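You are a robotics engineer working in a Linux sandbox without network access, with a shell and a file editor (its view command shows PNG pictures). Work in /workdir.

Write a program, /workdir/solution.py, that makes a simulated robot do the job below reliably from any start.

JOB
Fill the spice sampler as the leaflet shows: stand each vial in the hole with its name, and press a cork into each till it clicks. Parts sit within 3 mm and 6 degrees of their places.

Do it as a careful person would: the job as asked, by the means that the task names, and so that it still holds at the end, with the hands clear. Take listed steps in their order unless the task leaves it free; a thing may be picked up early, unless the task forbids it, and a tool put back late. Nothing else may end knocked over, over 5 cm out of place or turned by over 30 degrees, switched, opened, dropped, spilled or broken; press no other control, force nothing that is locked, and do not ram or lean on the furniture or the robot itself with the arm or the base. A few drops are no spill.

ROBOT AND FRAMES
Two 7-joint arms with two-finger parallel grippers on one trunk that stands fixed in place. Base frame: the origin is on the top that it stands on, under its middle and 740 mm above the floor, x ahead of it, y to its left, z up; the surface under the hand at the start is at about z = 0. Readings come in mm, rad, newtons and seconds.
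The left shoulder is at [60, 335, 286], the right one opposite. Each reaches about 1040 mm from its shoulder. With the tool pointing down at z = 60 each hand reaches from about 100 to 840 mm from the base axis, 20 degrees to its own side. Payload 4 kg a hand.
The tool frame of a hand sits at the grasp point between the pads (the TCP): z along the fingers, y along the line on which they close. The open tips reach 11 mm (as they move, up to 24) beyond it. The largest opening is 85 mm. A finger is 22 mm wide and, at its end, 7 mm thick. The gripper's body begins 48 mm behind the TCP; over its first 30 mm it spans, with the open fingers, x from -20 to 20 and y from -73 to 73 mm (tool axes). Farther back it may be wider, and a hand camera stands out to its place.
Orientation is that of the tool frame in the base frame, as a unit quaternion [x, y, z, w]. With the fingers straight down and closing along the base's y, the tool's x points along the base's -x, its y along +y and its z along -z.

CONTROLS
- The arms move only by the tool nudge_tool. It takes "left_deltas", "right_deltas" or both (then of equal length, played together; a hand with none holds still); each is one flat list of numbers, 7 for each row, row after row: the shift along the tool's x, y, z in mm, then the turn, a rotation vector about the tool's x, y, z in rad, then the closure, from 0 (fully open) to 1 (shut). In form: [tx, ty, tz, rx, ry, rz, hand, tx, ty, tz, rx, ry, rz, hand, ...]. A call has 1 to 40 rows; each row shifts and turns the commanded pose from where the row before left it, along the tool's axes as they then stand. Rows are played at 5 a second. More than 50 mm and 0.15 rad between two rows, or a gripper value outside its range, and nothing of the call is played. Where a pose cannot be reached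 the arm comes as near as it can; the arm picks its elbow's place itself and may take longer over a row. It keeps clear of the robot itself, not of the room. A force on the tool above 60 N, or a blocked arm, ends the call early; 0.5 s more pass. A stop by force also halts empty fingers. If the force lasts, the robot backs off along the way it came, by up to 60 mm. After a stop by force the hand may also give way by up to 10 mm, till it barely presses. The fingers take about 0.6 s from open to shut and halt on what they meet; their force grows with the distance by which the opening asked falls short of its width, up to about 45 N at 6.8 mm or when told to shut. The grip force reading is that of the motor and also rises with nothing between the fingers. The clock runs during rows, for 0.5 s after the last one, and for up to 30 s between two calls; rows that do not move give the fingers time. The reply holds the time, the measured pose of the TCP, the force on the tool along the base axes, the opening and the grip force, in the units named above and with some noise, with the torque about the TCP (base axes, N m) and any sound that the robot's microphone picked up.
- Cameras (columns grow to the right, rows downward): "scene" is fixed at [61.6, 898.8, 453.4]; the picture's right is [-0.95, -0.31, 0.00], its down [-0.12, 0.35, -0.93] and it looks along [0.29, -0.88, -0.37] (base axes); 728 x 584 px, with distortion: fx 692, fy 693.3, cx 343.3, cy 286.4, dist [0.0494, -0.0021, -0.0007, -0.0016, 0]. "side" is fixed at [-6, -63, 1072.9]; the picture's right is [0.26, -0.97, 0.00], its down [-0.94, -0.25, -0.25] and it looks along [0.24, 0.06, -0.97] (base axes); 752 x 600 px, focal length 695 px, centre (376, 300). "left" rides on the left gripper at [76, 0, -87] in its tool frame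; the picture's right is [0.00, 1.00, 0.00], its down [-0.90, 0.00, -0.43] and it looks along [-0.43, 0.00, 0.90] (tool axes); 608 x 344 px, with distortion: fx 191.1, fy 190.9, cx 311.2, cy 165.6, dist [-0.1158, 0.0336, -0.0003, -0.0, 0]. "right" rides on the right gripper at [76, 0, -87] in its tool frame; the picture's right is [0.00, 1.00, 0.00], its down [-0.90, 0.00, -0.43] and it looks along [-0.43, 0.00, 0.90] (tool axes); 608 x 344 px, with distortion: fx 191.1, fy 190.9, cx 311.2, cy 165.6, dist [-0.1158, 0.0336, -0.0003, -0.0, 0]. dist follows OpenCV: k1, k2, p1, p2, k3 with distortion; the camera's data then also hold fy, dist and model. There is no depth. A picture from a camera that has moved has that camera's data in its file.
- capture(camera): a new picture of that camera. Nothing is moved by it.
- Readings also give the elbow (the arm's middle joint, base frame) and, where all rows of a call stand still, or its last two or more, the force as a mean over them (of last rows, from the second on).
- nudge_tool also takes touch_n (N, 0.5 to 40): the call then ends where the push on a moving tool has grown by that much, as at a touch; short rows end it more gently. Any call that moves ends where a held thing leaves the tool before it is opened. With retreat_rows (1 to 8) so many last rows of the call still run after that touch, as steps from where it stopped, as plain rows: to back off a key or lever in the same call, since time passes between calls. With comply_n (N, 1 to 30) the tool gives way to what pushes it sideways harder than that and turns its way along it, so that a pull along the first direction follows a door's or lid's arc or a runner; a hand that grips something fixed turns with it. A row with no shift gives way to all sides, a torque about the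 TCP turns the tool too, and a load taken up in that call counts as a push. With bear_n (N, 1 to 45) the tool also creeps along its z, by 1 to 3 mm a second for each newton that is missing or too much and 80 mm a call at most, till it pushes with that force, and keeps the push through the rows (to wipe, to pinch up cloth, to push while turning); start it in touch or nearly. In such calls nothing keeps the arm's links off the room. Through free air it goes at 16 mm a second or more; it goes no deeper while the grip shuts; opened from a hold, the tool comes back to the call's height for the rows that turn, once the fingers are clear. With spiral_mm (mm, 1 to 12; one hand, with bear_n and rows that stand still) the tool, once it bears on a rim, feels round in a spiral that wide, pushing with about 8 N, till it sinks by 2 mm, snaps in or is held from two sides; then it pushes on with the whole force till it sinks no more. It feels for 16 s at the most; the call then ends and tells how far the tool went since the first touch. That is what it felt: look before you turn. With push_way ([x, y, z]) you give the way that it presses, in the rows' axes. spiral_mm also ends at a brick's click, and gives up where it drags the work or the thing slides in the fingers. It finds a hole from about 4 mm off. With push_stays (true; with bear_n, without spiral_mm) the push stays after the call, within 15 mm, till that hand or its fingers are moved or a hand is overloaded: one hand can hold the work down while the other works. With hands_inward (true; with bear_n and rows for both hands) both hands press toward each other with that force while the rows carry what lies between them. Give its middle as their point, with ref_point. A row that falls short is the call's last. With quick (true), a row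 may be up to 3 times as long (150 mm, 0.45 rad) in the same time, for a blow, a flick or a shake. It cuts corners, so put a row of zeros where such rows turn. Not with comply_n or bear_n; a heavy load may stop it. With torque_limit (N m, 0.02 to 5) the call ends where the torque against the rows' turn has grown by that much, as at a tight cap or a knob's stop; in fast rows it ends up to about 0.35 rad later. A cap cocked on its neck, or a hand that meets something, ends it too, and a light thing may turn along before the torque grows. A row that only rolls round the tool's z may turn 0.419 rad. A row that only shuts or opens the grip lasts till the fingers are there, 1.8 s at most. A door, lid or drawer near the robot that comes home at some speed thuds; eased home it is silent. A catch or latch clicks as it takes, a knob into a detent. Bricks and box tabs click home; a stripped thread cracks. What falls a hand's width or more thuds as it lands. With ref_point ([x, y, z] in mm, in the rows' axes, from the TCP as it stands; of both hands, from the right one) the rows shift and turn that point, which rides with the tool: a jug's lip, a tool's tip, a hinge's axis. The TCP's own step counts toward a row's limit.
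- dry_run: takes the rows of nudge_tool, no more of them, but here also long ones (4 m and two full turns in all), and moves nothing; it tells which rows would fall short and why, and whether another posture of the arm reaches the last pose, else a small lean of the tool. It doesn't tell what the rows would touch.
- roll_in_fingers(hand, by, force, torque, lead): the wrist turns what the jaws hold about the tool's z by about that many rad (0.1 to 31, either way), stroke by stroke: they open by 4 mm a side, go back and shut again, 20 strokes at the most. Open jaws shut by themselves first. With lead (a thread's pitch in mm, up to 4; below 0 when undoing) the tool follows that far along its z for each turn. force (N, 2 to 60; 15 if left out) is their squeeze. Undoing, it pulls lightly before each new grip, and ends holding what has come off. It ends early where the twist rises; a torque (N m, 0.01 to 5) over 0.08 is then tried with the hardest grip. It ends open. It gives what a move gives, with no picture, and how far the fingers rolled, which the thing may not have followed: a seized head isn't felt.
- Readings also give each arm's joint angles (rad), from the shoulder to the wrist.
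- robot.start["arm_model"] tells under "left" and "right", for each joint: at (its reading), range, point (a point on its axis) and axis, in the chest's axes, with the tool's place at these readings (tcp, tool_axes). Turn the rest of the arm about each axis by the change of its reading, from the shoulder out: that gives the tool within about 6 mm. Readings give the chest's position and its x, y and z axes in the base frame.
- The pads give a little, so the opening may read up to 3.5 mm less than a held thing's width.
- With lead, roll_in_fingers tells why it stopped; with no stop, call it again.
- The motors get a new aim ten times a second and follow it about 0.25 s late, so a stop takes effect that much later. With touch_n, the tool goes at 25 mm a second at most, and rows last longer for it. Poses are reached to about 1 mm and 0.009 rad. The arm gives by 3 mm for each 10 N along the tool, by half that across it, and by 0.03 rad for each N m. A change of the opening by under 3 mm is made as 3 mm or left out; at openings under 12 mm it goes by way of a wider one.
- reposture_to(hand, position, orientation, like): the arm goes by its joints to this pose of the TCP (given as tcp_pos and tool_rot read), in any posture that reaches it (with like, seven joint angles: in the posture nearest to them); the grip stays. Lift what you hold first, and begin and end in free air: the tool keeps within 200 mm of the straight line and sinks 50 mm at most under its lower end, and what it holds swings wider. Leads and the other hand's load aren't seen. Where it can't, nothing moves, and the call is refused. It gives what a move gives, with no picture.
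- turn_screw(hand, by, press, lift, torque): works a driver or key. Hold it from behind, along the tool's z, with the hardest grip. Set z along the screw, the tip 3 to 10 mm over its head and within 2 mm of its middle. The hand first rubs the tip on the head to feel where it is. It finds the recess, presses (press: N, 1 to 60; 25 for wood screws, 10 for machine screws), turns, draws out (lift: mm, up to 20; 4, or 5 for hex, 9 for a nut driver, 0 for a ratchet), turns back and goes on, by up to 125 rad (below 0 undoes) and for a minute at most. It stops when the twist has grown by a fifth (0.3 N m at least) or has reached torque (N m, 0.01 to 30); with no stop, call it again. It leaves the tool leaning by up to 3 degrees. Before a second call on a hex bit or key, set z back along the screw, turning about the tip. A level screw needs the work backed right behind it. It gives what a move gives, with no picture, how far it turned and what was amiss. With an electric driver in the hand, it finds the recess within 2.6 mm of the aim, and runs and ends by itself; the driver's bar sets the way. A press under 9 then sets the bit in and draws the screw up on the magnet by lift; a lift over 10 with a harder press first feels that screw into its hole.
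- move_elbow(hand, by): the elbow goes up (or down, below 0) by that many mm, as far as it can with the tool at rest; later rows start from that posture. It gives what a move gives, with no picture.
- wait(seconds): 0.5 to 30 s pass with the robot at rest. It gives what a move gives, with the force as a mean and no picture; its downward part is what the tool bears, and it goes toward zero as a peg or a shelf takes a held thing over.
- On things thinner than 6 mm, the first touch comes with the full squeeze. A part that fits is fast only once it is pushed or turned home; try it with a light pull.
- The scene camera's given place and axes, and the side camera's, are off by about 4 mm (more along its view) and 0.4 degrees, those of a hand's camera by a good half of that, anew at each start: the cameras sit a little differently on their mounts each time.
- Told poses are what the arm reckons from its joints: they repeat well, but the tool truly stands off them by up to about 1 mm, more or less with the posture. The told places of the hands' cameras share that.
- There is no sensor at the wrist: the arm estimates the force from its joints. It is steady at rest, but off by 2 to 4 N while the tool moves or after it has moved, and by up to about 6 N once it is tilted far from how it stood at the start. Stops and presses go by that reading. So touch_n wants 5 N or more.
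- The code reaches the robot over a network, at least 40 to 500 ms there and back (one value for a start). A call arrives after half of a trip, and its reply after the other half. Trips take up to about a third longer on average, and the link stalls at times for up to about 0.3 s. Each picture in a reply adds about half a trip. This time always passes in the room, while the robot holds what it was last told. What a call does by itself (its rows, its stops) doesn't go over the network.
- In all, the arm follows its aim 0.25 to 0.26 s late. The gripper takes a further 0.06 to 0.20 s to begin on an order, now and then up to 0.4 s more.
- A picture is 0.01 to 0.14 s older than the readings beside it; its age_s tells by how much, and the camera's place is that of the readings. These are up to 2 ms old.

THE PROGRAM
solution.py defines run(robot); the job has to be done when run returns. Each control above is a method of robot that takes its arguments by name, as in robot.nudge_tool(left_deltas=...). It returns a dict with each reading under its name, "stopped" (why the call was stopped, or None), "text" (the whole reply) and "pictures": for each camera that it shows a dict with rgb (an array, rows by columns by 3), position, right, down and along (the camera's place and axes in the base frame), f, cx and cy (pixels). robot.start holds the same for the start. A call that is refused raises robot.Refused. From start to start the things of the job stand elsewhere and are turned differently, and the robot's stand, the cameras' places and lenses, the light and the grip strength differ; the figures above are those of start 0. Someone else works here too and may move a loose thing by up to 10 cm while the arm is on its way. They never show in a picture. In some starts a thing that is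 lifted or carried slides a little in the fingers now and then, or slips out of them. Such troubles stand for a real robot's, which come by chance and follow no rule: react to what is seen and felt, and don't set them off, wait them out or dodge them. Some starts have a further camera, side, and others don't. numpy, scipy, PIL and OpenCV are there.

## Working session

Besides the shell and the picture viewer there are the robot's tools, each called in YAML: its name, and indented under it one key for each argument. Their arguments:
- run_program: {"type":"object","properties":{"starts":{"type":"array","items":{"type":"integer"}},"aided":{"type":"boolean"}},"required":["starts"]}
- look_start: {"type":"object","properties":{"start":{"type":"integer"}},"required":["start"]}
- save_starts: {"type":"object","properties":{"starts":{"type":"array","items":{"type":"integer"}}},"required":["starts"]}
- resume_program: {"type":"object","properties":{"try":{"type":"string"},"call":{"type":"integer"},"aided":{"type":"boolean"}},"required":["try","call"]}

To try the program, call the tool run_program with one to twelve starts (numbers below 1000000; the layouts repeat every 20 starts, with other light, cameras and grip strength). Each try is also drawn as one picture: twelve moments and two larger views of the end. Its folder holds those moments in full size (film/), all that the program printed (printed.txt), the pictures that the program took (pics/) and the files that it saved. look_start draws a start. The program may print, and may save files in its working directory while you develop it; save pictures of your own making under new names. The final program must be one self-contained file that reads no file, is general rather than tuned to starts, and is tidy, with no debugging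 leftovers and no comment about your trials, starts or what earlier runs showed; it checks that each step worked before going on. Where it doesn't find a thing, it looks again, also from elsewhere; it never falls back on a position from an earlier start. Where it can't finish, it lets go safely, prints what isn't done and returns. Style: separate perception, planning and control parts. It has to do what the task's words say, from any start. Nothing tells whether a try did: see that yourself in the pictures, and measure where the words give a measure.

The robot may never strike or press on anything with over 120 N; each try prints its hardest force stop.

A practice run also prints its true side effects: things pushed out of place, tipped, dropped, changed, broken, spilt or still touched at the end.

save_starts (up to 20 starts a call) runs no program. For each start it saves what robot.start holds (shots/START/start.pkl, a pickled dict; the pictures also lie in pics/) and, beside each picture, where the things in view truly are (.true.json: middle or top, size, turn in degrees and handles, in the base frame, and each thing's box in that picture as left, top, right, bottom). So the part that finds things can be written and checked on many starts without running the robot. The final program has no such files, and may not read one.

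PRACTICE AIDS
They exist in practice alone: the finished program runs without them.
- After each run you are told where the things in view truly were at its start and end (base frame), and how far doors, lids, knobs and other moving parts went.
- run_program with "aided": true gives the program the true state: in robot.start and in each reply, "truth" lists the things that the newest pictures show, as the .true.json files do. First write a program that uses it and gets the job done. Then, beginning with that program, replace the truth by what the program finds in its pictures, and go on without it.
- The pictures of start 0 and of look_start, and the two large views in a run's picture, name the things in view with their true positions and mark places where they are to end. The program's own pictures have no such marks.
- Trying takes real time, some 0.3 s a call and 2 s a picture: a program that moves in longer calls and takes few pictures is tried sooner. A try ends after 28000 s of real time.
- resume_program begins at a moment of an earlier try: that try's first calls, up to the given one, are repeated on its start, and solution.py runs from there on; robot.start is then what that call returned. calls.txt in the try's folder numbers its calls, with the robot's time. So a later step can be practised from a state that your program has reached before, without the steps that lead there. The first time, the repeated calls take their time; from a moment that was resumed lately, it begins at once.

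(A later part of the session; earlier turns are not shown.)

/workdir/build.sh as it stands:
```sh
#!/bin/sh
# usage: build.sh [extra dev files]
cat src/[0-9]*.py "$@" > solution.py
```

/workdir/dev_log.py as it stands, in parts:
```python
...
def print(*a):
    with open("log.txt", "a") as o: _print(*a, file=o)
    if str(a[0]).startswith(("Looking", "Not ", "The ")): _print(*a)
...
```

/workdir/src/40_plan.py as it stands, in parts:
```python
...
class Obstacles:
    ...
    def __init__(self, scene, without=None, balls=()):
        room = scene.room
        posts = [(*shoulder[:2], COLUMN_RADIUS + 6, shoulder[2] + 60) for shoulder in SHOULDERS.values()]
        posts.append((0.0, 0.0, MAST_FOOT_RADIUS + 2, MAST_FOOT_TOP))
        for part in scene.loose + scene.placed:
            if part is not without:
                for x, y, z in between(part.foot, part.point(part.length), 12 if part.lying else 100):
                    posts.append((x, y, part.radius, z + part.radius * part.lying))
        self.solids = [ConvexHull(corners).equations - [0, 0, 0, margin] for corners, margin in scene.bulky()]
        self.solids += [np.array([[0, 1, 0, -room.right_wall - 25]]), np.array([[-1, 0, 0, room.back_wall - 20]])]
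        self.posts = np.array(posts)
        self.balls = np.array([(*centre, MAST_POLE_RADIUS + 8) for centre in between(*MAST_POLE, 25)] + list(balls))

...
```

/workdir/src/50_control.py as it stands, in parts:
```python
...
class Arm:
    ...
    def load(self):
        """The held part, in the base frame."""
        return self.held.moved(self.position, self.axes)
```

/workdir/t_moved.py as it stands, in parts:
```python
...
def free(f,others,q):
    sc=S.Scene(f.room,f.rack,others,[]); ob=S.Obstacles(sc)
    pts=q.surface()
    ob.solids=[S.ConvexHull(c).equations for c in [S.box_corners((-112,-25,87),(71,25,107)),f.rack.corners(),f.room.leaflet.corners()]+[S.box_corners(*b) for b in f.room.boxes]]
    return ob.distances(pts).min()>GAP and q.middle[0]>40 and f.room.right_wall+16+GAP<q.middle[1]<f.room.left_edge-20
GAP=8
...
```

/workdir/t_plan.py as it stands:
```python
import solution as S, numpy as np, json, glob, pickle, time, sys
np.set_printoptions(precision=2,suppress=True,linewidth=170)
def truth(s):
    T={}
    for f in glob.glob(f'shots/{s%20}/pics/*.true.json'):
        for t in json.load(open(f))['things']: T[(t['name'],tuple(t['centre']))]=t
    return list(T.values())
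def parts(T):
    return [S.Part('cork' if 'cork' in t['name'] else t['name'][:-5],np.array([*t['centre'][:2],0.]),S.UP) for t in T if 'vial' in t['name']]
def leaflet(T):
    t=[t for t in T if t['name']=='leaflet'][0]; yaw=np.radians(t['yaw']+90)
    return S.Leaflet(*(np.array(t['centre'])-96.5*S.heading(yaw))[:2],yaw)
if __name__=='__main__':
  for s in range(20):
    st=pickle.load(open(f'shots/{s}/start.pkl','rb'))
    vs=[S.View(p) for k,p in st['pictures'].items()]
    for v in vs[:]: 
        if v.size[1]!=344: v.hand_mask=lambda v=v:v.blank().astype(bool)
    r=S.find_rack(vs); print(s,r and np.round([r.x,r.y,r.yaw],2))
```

```bash
cd /workdir; sh build.sh; export OMP_NUM_THREADS=1; sed -i 's/and q.middle\[0\]>40 and/and 40<q.middle[0]<f.room.back_wall-16-GAP and/' t_moved.py; (timeout 560 python3 t_moved.py 3 4 5 6 > a.txt 2>&1 &) ; timeout 560 python3 fake.py 0.2 100 $(seq 0 19) > b.txt 2>&1; sleep 1; cat a.txt b.txt | cut -c1-200
```

```text
FAIL 18 9 3 cork [ 663. -250.] wall -595 rack 285 10 picks 0 6 ['Looking again: there is no way to take the cork.'] [] 3s
OK   3 12 4 cork [ 318. -595.] wall -645 rack 335 -40 picks 2 0 [] ['r cork -30', '(table)', 'r cork 0'] 10s
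OK   8 0 4 fennel [ 95. 255.] wall -595 rack 235 10 picks 2 0 [] ['r caca 15', '(table)', 'r fenn -30'] 1s
0 placed 14 picks 19 drops 1 resets 4 sim 649 cpu 12 drags 0 
1 placed 14 picks 14 drops 0 resets 2 sim 434 cpu 4 drags 0 
2 placed 14 picks 17 drops 2 resets 3 sim 638 cpu 10 drags 2 
3 placed 14 picks 20 drops 2 resets 3 sim 730 cpu 14 drags 2 
4 placed 14 picks 14 drops 0 resets 3 sim 431 cpu 4 drags 0 
5 placed 14 picks 18 drops 2 resets 4 sim 625 cpu 7 drags 0 
6 placed 14 picks 17 drops 1 resets 3 sim 537 cpu 6 drags 0 
7 placed 14 picks 16 drops 1 resets 4 sim 558 cpu 9 drags 2 
8 placed 14 picks 14 drops 0 resets 3 sim 467 cpu 7 drags 0 
9 placed 14 picks 29 drops 8 resets 5 sim 1131 cpu 25 drags 0 
10 placed 14 picks 18 drops 2 resets 3 sim 632 cpu 8 drags 0 
11 placed 14 picks 20 drops 2 resets 3 sim 721 cpu 11 drags 1 
12 placed 14 picks 22 drops 4 resets 6 sim 780 cpu 11 drags 0 
13 placed 14 picks 17 drops 2 resets 4 sim 622 cpu 16 drags 2 
14 placed 14 picks 28 drops 7 resets 6 sim 1072 cpu 13 drags 0 
15 placed 14 picks 22 drops 4 resets 4 sim 813 cpu 11 drags 0 
16 placed 14 picks 29 drops 9 resets 10 sim 1180 cpu 21 drags 1 
17 placed 14 picks 17 drops 2 resets 4 sim 571 cpu 10 drags 0 
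18 placed 14 picks 24 drops 4 resets 4 sim 1021 cpu 20 drags 3 
19 placed 14 picks 16 drops 1 resets 2 sim 500 cpu 6 drags 0 
```

```bash
cd /workdir; sleep 200; cat a.txt | cut -c1-170; python3 - <<'E'
import re,glob
out=[]
for d in sorted(glob.glob('runs/01[13459]*')):
    try: L=open(d+'/log.txt').read()
    except: continue
    f=lambda k:[float(x) for x in re.findall(k+r'=(?:np.float64\()?(-?[\d.]+)',L)]
    if f('right_wall'): out.append((round(f('back_wall')[-1]-f(r'Rack\(x')[-1]),round(f('right_wall')[-1]-f(r', y')[0])))
print(out)
E
```

```text
FAIL 18 9 3 cork [ 663. -250.] wall -595 rack 285 10 picks 0 6 ['Looking again: there is no way to take the cork.'] [] 3s
OK   3 12 4 cork [ 318. -595.] wall -645 rack 335 -40 picks 2 0 [] ['r cork -30', '(table)', 'r cork 0'] 10s
OK   8 0 4 fennel [ 95. 255.] wall -595 rack 235 10 picks 2 0 [] ['r caca 15', '(table)', 'r fenn -30'] 1s
FAIL 18 9 6 cork [ 646. -328.] wall -595 rack 285 10 picks 0 6 ['Looking again: there is no way to take the cork.'] [] 3s
cases 1120 failed 2
[(415, -610), (417, -613), (416, -604), (417, -614), (411, -608), (413, -608), (412, -603), (413, -608), (415, -610), (417, -611), (417, -604), (413, -613), (416, -604), (411, -608), (413, -608), (412, -603), (417, -609), (417, -607), (415, -603), (411, -604), (416, -608), (417, -606), (417, -614), (411, -608), (417, -605), (417, -615), (411, -602), (411, -608), (417, -604)]
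```

```bash
cd /workdir; sed -i 's/room.back_wall - 20\]\])\]/room.back_wall - 14]])]/' src/40_plan.py; grep -n "back_wall - 14" src/40_plan.py; sh build.sh; python3 -c "import solution"; awk 'length>120' solution.py; cp solution.py final_b.py
```

```text
69:        self.solids += [np.array([[0, 1, 0, -room.right_wall - 25]]), np.array([[-1, 0, 0, room.back_wall - 14]])]
```

run_program:
  starts: [48,49,50,51,52,53,54,55]

```text
start 48: the program ran to its end; ended at 681 s after 404 calls; force stops 0; side effects: none; picture: runs/020_start48/film.png
truly, at the start (base frame, mm): fennel vial middle [134.0, 276.0, 44.0], turned -93.0 degrees; cardamom vial middle [402.0, 209.0, 44.0], turned 52.0 degrees; cacao vial middle [83.0, 206.0, 44.0], turned -107.0 degrees; hibiscus vial middle [326.0, -114.0, 44.0], turned -12.0 degrees; cinnamon vial middle [25.0, 251.0, 44.0], turned -87.0 degrees; chilli vial middle [160.0, 424.0, 44.0], turned 74.0 degrees; pea flower vial middle [490.0, 259.0, 44.0], turned -37.0 degrees; vial cork middle [70.0, -78.0, 13.0], turned 141.0 degrees; vial cork middle [380.0, -71.0, 13.0], turned -78.0 degrees; vial cork middle [332.0, 47.0, 13.0], turned 2.0 degrees; vial cork middle [437.0, -338.0, 13.0], turned 111.0 degrees; vial cork middle [294.0, -316.0, 13.0], turned -129.0 degrees; vial cork middle [295.0, -28.0, 13.0], turned 67.0 degrees; vial cork middle [152.0, -155.0, 13.0], turned -179.0 degrees; leaflet middle [544.0, 8.0, 133.0], turned -91.0 degrees
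truly, at the end (base frame, mm): fennel vial middle [236.0, 154.0, 52.0], turned -107.0 degrees; cardamom vial middle [235.0, 106.0, 52.0], turned 54.0 degrees; cacao vial middle [235.0, 58.0, 52.0], turned -18.0 degrees; hibiscus vial middle [235.0, 10.0, 52.0], turned -12.0 degrees; cinnamon vial middle [235.0, -38.0, 52.0], turned -25.0 degrees; chilli vial middle [234.0, -86.0, 52.0], turned -16.0 degrees; pea flower vial middle [235.0, -134.0, 52.0], turned -37.0 degrees; vial cork middle [235.0, -38.0, 97.0], turned 141.0 degrees; vial cork middle [235.0, 10.0, 97.0], turned -78.0 degrees; vial cork middle [235.0, 106.0, 97.0], turned 3.0 degrees; vial cork middle [235.0, -134.0, 97.0], turned 112.0 degrees; vial cork middle [234.0, -86.0, 97.0], turned -129.0 degrees; vial cork middle [236.0, 154.0, 97.0], turned 36.0 degrees; vial cork middle [235.0, 58.0, 97.0], turned 150.0 degrees; chamomile canister middle [577.0, -520.0, 72.0], turned -78.0 degrees; lemongrass canister middle [582.0, -410.0, 72.0], turned -95.0 degrees
The sampler is filled and corked.

start 49: the program ran to its end; ended at 612 s after 411 calls; force stops 0; side effects: none; picture: runs/020_start49/film.png
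truly, at the start (base frame, mm): fennel vial middle [490.0, 387.0, 44.0], turned -174.0 degrees; cardamom vial middle [275.0, 317.0, 44.0], turned 107.0 degrees; cacao vial middle [257.0, 94.0, 44.0], turned 28.0 degrees; hibiscus vial middle [219.0, 35.0, 44.0], turned -158.0 degrees; cinnamon vial middle [210.0, 355.0, 44.0], turned -101.0 degrees; chilli vial middle [271.0, 172.0, 44.0], turned -77.0 degrees; pea flower vial middle [562.0, 287.0, 44.0], turned 111.0 degrees; vial cork middle [402.0, -80.0, 13.0], turned 102.0 degrees; vial cork middle [240.0, -83.0, 13.0], turned 3.0 degrees; vial cork middle [176.0, -306.0, 13.0], turned 14.0 degrees; vial cork middle [418.0, -403.0, 13.0], turned -91.0 degrees; vial cork middle [392.0, 170.0, 13.0], turned 8.0 degrees; vial cork middle [438.0, -460.0, 13.0], turned -106.0 degrees; vial cork middle [412.0, -280.0, 13.0], turned -132.0 degrees; leaflet middle [617.0, -3.0, 133.0], turned -94.0 degrees; lemongrass canister middle [682.0, -460.0, 72.0], turned -95.0 degrees
truly, at the end (base frame, mm): fennel vial middle [335.0, 104.0, 52.0], turned -173.0 degrees; cardamom vial middle [335.0, 56.0, 52.0], turned 108.0 degrees; cacao vial middle [335.0, 9.0, 52.0], turned -2.0 degrees; hibiscus vial middle [335.0, -40.0, 52.0], turned -158.0 degrees; cinnamon vial middle [334.0, -88.0, 52.0], turned -101.0 degrees; chilli vial middle [335.0, -136.0, 52.0], turned -78.0 degrees; pea flower vial middle [336.0, -184.0, 52.0], turned 111.0 degrees; vial cork middle [335.0, 104.0, 97.0], turned 132.0 degrees; vial cork middle [335.0, 56.0, 97.0], turned -11.0 degrees; vial cork middle [335.0, -40.0, 97.0], turned 14.0 degrees; vial cork middle [334.0, -88.0, 97.0], turned -91.0 degrees; vial cork middle [336.0, -184.0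, 97.0], turned 9.0 degrees; vial cork middle [335.0, -136.0, 97.0], turned -92.0 degrees; vial cork middle [335.0, 9.0, 97.0], turned -132.0 degrees; lemongrass canister middle [682.0, -460.0, 72.0], turned -95.0 degrees; chamomile canister middle [677.0, -570.0, 72.0], turned -78.0 degrees
The sampler is filled and corked.

start 50: the program ran to its end; ended at 677 s after 469 calls; force stops 0; side effects: none; picture: runs/020_start50/film.png
truly, at the start (base frame, mm): fennel vial middle [425.0, 267.0, 44.0], turned 133.0 degrees; cardamom vial middle [394.0, -129.0, 44.0], turned 52.0 degrees; cacao vial middle [491.0, 327.0, 44.0], turned 26.0 degrees; hibiscus vial middle [496.0, 116.0, 44.0], turned 61.0 degrees; cinnamon vial middle [353.0, 395.0, 44.0], turned 143.0 degrees; chilli vial middle [485.0, -33.0, 44.0], turned -10.0 degrees; pea flower vial middle [263.0, 46.0, 44.0], turned 79.0 degrees; vial cork middle [432.0, -252.0, 13.0], turned -23.0 degrees; vial cork middle [394.0, -414.0, 13.0], turned -126.0 degrees; vial cork middle [483.0, -127.0, 13.0], turned -174.0 degrees; vial cork middle [126.0, -161.0, 13.0], turned -128.0 degrees; vial cork middle [480.0, -419.0, 13.0], turned -131.0 degrees; vial cork middle [207.0, 60.0, 13.0], turned 168.0 degrees; vial cork middle [189.0, -222.0, 13.0], turned -21.0 degrees; leaflet middle [644.0, -21.0, 133.0], turned -92.0 degrees
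truly, at the end (base frame, mm): fennel vial middle [335.0, 104.0, 52.0], turned 133.0 degrees; cardamom vial middle [335.0, 56.0, 52.0], turned 52.0 degrees; cacao vial middle [335.0, 8.0, 52.0], turned 26.0 degrees; hibiscus vial middle [336.0, -40.0, 52.0], turned 61.0 degrees; cinnamon vial middle [336.0, -88.0, 52.0], turned 128.0 degrees; chilli vial middle [335.0, -136.0, 52.0], turned -10.0 degrees; pea flower vial middle [335.0, -183.0, 52.0], turned 106.0 degrees; vial cork middle [335.0, 8.0, 97.0], turned -22.0 degrees; vial cork middle [335.0, -136.0, 97.0], turned -124.0 degrees; vial cork middle [335.0, 56.0, 97.0], turned -174.0 degrees; vial cork middle [336.0, -88.0, 97.0], turned -128.0 degrees; vial cork middle [335.0, -183.0, 97.0], turned -129.0 degrees; vial cork middle [335.0, 104.0, 97.0], turned 168.0 degrees; vial cork middle [336.0, -40.0, 97.0], turned -22.0 degrees; lemongrass canister middle [682.0, -460.0, 72.0], turned -95.0 degrees; chamomile canister middle [677.0, -570.0, 72.0], turned -78.0 degrees
Looking again: the cork is not where it was.
The sampler is filled and corked.

start 51: the program ran to its end; ended at 571 s after 398 calls; force stops 0; side effects: none; picture: runs/020_start51/film.png
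truly, at the start (base frame, mm): fennel vial middle [221.0, 431.0, 44.0], turned 112.0 degrees; cardamom vial middle [388.0, -174.0, 44.0], turned -65.0 degrees; cacao vial middle [382.0, 530.0, 44.0], turned 127.0 degrees; hibiscus vial middle [139.0, 247.0, 44.0], turned -40.0 degrees; cinnamon vial middle [197.0, 309.0, 44.0], turned -99.0 degrees; chilli vial middle [446.0, 385.0, 44.0], turned -37.0 degrees; pea flower vial middle [483.0, 133.0, 44.0], turned -95.0 degrees; vial cork middle [463.0, -206.0, 13.0], turned 12.0 degrees; vial cork middle [174.0, -183.0, 13.0], turned 62.0 degrees; vial cork middle [553.0, -219.0, 13.0], turned 79.0 degrees; vial cork middle [441.0, 35.0, 13.0], turned -149.0 degrees; vial cork middle [413.0, -309.0, 13.0], turned -167.0 degrees; vial cork middle [383.0, 69.0, 13.0], turned -163.0 degrees; vial cork middle [268.0, -193.0, 13.0], turned -170.0 degrees; leaflet middle [630.0, 67.0, 133.0], turned -90.0 degrees
truly, at the end (base frame, mm): fennel vial middle [335.0, 204.0, 52.0], turned 112.0 degrees; cardamom vial middle [335.0, 156.0, 52.0], turned -65.0 degrees; cacao vial middle [335.0, 108.0, 52.0], turned 82.0 degrees; hibiscus vial middle [335.0, 60.0, 52.0], turned -40.0 degrees; cinnamon vial middle [335.0, 12.0, 52.0], turned -99.0 degrees; chilli vial middle [335.0, -36.0, 52.0], turned -52.0 degrees; pea flower vial middle [335.0, -84.0, 52.0], turned -93.0 degrees; vial cork middle [335.0, 60.0, 97.0], turned 12.0 degrees; vial cork middle [335.0, 12.0, 97.0], turned 65.0 degrees; vial cork middle [335.0, -84.0, 97.0], turned 79.0 degrees; vial cork middle [335.0, 156.0, 97.0], turned -148.0 degrees; vial cork middle [335.0, -36.0, 97.0], turned -169.0 degrees; vial cork middle [335.0, 204.0, 97.0],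 turned 150.0 degrees; vial cork middle [335.0, 108.0, 97.0], turned -170.0 degrees; chamomile canister middle [677.0, -470.0, 72.0], turned -78.0 degrees; lemongrass canister middle [682.0, -360.0, 72.0], turned -95.0 degrees
The sampler is filled and corked.

start 52: the program ran to its end; ended at 757 s after 409 calls; force stops 0; side effects: none; picture: runs/020_start52/film.png
truly, at the start (base frame, mm): fennel vial middle [500.0, 37.0, 44.0], turned 30.0 degrees; cardamom vial middle [323.0, 183.0, 44.0], turned 65.0 degrees; cacao vial middle [234.0, 284.0, 44.0], turned 14.0 degrees; hibiscus vial middle [441.0, -89.0, 44.0], turned -18.0 degrees; cinnamon vial middle [478.0, 106.0, 44.0], turned -166.0 degrees; chilli vial middle [380.0, -10.0, 44.0], turned 23.0 degrees; pea flower vial middle [436.0, 7.0, 44.0], turned 152.0 degrees; vial cork middle [406.0, -151.0, 13.0], turned -179.0 degrees; vial cork middle [489.0, -517.0, 13.0], turned 17.0 degrees; vial cork middle [230.0, -318.0, 13.0], turned 130.0 degrees; vial cork middle [335.0, -493.0, 13.0], turned -130.0 degrees; vial cork middle [481.0, -192.0, 13.0], turned 4.0 degrees; vial cork middle [393.0, -240.0, 13.0], turned -126.0 degrees; vial cork middle [406.0, -416.0, 13.0], turned 132.0 degrees; leaflet middle [638.0, -90.0, 133.0], turned -90.0 degrees; lemongrass canister middle [682.0, -510.0, 72.0], turned -95.0 degrees
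truly, at the end (base frame, mm): fennel vial middle [335.0, 55.0, 52.0], turned 30.0 degrees; cardamom vial middle [335.0, 7.0, 52.0], turned 64.0 degrees; cacao vial middle [335.0, -42.0, 52.0], turned 14.0 degrees; hibiscus vial middle [335.0, -90.0, 52.0], turned -18.0 degrees; cinnamon vial middle [335.0, -137.0, 52.0], turned -166.0 degrees; chilli vial middle [335.0, -186.0, 52.0], turned 82.0 degrees; pea flower vial middle [335.0, -234.0, 52.0], turned 152.0 degrees; vial cork middle [335.0, 55.0, 97.0], turned -149.0 degrees; vial cork middle [335.0, -234.0, 97.0], turned 16.0 degrees; vial cork middle [335.0, -90.0, 97.0], turned 130.0 degrees; vial cork middle [335.0, -186.0, 97.0], turned -128.0 degrees; vial cork middle [335.0, -42.0, 97.0], turned 4.0 degrees; vial cork middle [335.0, 7.0, 97.0], turned -80.0 degrees; vial cork middle [335.0, -137.0, 97.0], turned 132.0 degrees; lemongrass canister middle [682.0, -510.0, 72.0], turned -95.0 degrees; crank grip middle [287.0, 660.0, 17.0], turned -90.0 degrees
The sampler is filled and corked.

start 53: the program ran to its end; ended at 776 s after 484 calls; force stops 0; side effects: none; picture: runs/020_start53/film.png
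truly, at the start (base frame, mm): fennel vial middle [110.0, 119.0, 44.0], turned -68.0 degrees; cardamom vial middle [413.0, 233.0, 44.0], turned 37.0 degrees; cacao vial middle [377.0, 485.0, 44.0], turned 179.0 degrees; hibiscus vial middle [352.0, 248.0, 44.0], turned 65.0 degrees; cinnamon vial middle [137.0, 30.0, 44.0], turned 166.0 degrees; chilli vial middle [207.0, 395.0, 44.0], turned 83.0 degrees; pea flower vial middle [232.0, 252.0, 44.0], turned 127.0 degrees; vial cork middle [140.0, -58.0, 13.0], turned -176.0 degrees; vial cork middle [360.0, -288.0, 13.0], turned -17.0 degrees; vial cork middle [414.0, -379.0, 13.0], turned -121.0 degrees; vial cork middle [237.0, -344.0, 13.0], turned -120.0 degrees; vial cork middle [386.0, -102.0, 13.0], turned -48.0 degrees; vial cork middle [443.0, 20.0, 13.0], turned -168.0 degrees; vial cork middle [211.0, 123.0, 13.0], turned 97.0 degrees; leaflet middle [592.0, 57.0, 133.0], turned -89.0 degrees; lemongrass canister middle [632.0, -360.0, 72.0], turned -95.0 degrees
truly, at the end (base frame, mm): fennel vial middle [284.0, 204.0, 52.0], turned -68.0 degrees; cardamom vial middle [285.0, 156.0, 52.0], turned 22.0 degrees; cacao vial middle [285.0, 109.0, 52.0], turned 150.0 degrees; hibiscus vial middle [285.0, 60.0, 52.0], turned 3.0 degrees; cinnamon vial middle [286.0, 12.0, 52.0], turned 166.0 degrees; chilli vial middle [285.0, -36.0, 52.0], turned 10.0 degrees; pea flower vial middle [285.0, -83.0, 52.0], turned 127.0 degrees; vial cork middle [285.0, 60.0, 97.0], turned -176.0 degrees; vial cork middle [286.0, 12.0, 97.0], turned -15.0 degrees; vial cork middle [285.0, -83.0, 97.0], turned -122.0 degrees; vial cork middle [285.0, -36.0, 97.0], turned -64.0 degrees; vial cork middle [285.0, 109.0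, 97.0], turned -48.0 degrees; vial cork middle [285.0, 156.0, 97.0], turned -169.0 degrees; vial cork middle [284.0, 204.0, 97.0], turned 54.0 degrees; chamomile canister middle [627.0, -470.0, 72.0], turned -78.0 degrees; lemongrass canister middle [632.0, -360.0, 72.0], turned -95.0 degrees
Looking again: the cork does not go in.
The sampler is filled and corked.

start 54: the program ran to its end; ended at 754 s after 518 calls; force stops 0; side effects: none; picture: runs/020_start54/film.png
truly, at the start (base frame, mm): fennel vial middle [165.0, 11.0, 44.0], turned -151.0 degrees; cardamom vial middle [157.0, 85.0, 44.0], turned -46.0 degrees; cacao vial middle [334.0, 265.0, 44.0], turned -61.0 degrees; hibiscus vial middle [163.0, 273.0, 44.0], turned -103.0 degrees; cinnamon vial middle [253.0, 201.0, 44.0], turned -48.0 degrees; chilli vial middle [259.0, 434.0, 44.0], turned 57.0 degrees; pea flower vial middle [449.0, 245.0, 44.0], turned -156.0 degrees; vial cork middle [440.0, -455.0, 13.0], turned 94.0 degrees; vial cork middle [153.0, -91.0, 13.0], turned 21.0 degrees; vial cork middle [311.0, 60.0, 13.0], turned -93.0 degrees; vial cork middle [339.0, -384.0, 13.0], turned 177.0 degrees; vial cork middle [299.0, -129.0, 13.0], turned -53.0 degrees; vial cork middle [374.0, -522.0, 13.0], turned 148.0 degrees; vial cork middle [206.0, -390.0, 13.0], turned -132.0 degrees; leaflet middle [522.0, -30.0, 133.0], turned -92.0 degrees; lemongrass canister middle [582.0, -460.0, 72.0], turned -95.0 degrees
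truly, at the end (base frame, mm): fennel vial middle [235.0, 104.0, 52.0], turned -151.0 degrees; cardamom vial middle [236.0, 56.0, 52.0], turned -46.0 degrees; cacao vial middle [235.0, 8.0, 52.0], turned -62.0 degrees; hibiscus vial middle [235.0, -40.0, 52.0], turned -102.0 degrees; cinnamon vial middle [235.0, -88.0, 52.0], turned -48.0 degrees; chilli vial middle [235.0, -136.0, 52.0], turned 42.0 degrees; pea flower vial middle [235.0, -183.0, 52.0], turned -135.0 degrees; vial cork middle [235.0, -136.0, 97.0], turned 85.0 degrees; vial cork middle [235.0, 104.0, 97.0], turned -24.0 degrees; vial cork middle [235.0, 8.0, 97.0], turned -93.0 degrees; vial cork middle [235.0, -88.0, 97.0], turned 177.0 degrees; vial cork middle [236.0, 56.0, 97.0], turned -9.0 degrees; vial cork middle [235.0, -183.0, 97.0], turned 147.0 degrees; vial cork middle [235.0, -40.0, 97.0], turned -102.0 degrees; lemongrass canister middle [582.0, -460.0, 72.0], turned -95.0 degrees; chamomile canister middle [577.0, -570.0, 72.0], turned -78.0 degrees
Looking again: the part slipped out of the fingers.
The sampler is filled and corked.

start 55: the program ran to its end; ended at 1179 s after 854 calls; force stops 0; side effects: none; picture: runs/020_start55/film.png
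truly, at the start (base frame, mm): fennel vial middle [263.0, 206.0, 44.0], turned 97.0 degrees; cardamom vial middle [312.0, -101.0, 44.0], turned 23.0 degrees; cacao vial middle [374.0, 155.0, 44.0], turned 28.0 degrees; hibiscus vial middle [152.0, 10.0, 44.0], turned 121.0 degrees; cinnamon vial middle [283.0, -6.0, 44.0], turned 16.0 degrees; chilli vial middle [235.0, 354.0, 44.0], turned 83.0 degrees; pea flower vial middle [378.0, 323.0, 44.0], turned -25.0 degrees; vial cork middle [138.0, -232.0, 13.0], turned -113.0 degrees; vial cork middle [250.0, -430.0, 13.0], turned 62.0 degrees; vial cork middle [311.0, -231.0, 13.0], turned 122.0 degrees; vial cork middle [194.0, -369.0, 13.0], turned 176.0 degrees; vial cork middle [340.0, -466.0, 13.0], turned -91.0 degrees; vial cork middle [318.0, -564.0, 13.0], turned 143.0 degrees; vial cork middle [319.0, -332.0, 13.0], turned -123.0 degrees; lemongrass canister middle [582.0, -510.0, 72.0], turned -95.0 degrees; chamomile canister middle [577.0, -620.0, 72.0], turned -78.0 degrees
truly, at the end (base frame, mm): fennel vial middle [235.0, 54.0, 52.0], turned 97.0 degrees; cardamom vial middle [235.0, 6.0, 52.0], turned 46.0 degrees; cacao vial middle [235.0, -41.0, 52.0], turned 28.0 degrees; hibiscus vial middle [235.0, -90.0, 52.0], turned -53.0 degrees; cinnamon vial middle [235.0, -138.0, 52.0], turned 161.0 degrees; chilli vial middle [235.0, -186.0, 52.0], turned 6.0 degrees; pea flower vial middle [236.0, -234.0, 52.0], turned -25.0 degrees; vial cork middle [235.0, 6.0, 97.0], turned -111.0 degrees; vial cork middle [235.0, -138.0, 97.0], turned 92.0 degrees; vial cork middle [235.0, 54.0, 97.0], turned 138.0 degrees; vial cork middle [235.0, -90.0, 97.0], turned -172.0 degrees; vial cork middle [235.0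, -186.0, 97.0], turned -61.0 degrees; vial cork middle [236.0, -234.0, 97.0], turned 158.0 degrees; vial cork middle [235.0, -41.0, 97.0], turned -123.0 degrees; lemongrass canister middle [582.0, -510.0, 72.0], turned -95.0 degrees; chamomile canister middle [577.0, -620.0, 72.0], turned -78.0 degrees
Looking again: the cardamom does not go in.
Looking again: the part slipped out of the fingers.
Looking again: the part slipped out of the fingers.
The sampler is filled and corked.
```

```bash
cd /workdir; python3 - <<'E'
import json,glob,numpy as np
for s in (53,55):
    print(s)
    rows=[]
    for f in sorted(glob.glob(f'runs/020_start{s}/pics/*.json')):
        j=json.load(open(f))
        if 'scene' in f or 'side' in f: continue
        rows.append((f.split('/')[-1][:-5],np.array(j['position'])))
    for a,b,c in zip(rows,rows[1:],rows[2:]):
        if np.linalg.norm(a[1]-b[1])<12 and np.linalg.norm(c[1]-b[1])<12: print(a[0],b[0],c[0],a[1].round())
E
```

```text
53
358_left 364_left 371_left [308. -16. 226.]
55
122_right 129_right 136_right [196.  71. 241.]
```

View /workdir/runs/020_start55/film.png

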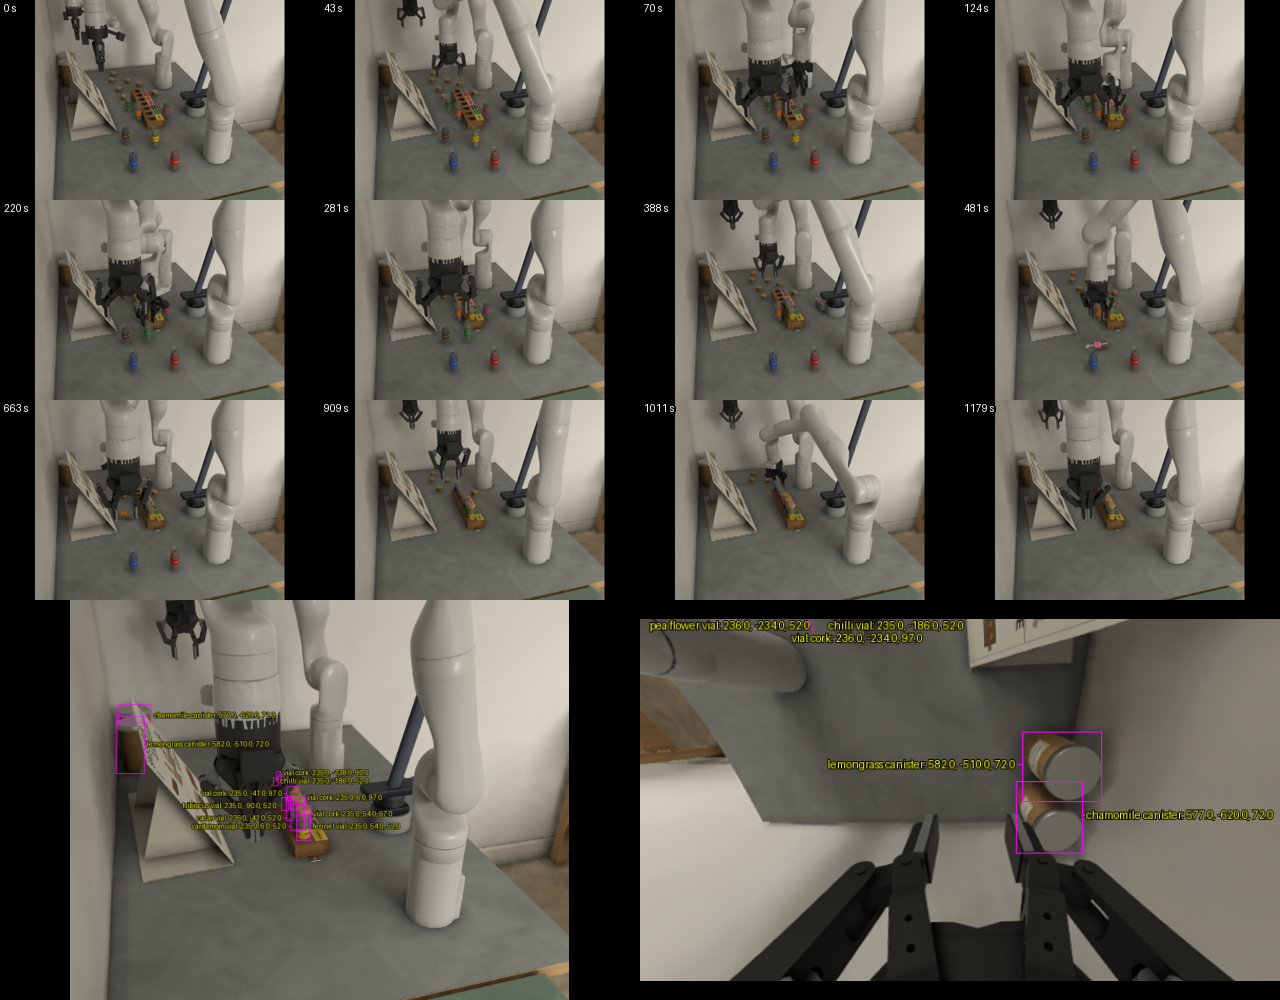

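```bash
cd /workdir; ls runs/020_start53/pics/*.png | sed 's/.*\///' | awk -F_ '$1>340 && $1<380' | tr '\n' ' '; ls runs/020_start55/pics/*.png | sed 's/.*\///' | awk -F_ '$1>105 && $1<150' | tr '\n' ' '; python3 - <<'E'
import cv2,glob,numpy as np
def pics(s,lo,hi): return [f for f in sorted(glob.glob(f'runs/020_start{s}/pics/*.png')) if lo<=int(f.split('/')[-1][:3])<=hi]
rows=[]
for fs in (pics(53,345,371)[-4:],pics(55,110,136)[-4:]):
    rows.append(np.hstack([cv2.resize(cv2.imread(f)[90:290,230:390],None,fx=2.5,fy=2.5,interpolation=cv2.INTER_CUBIC) for f in fs]))
cv2.imwrite('v/nogo.png',np.vstack(rows))
E
```

```text
345_left.png 348_left.png 358_left.png 364_left.png 371_left.png 110_right.png 114_right.png 122_right.png 129_right.png 136_right.png 
```

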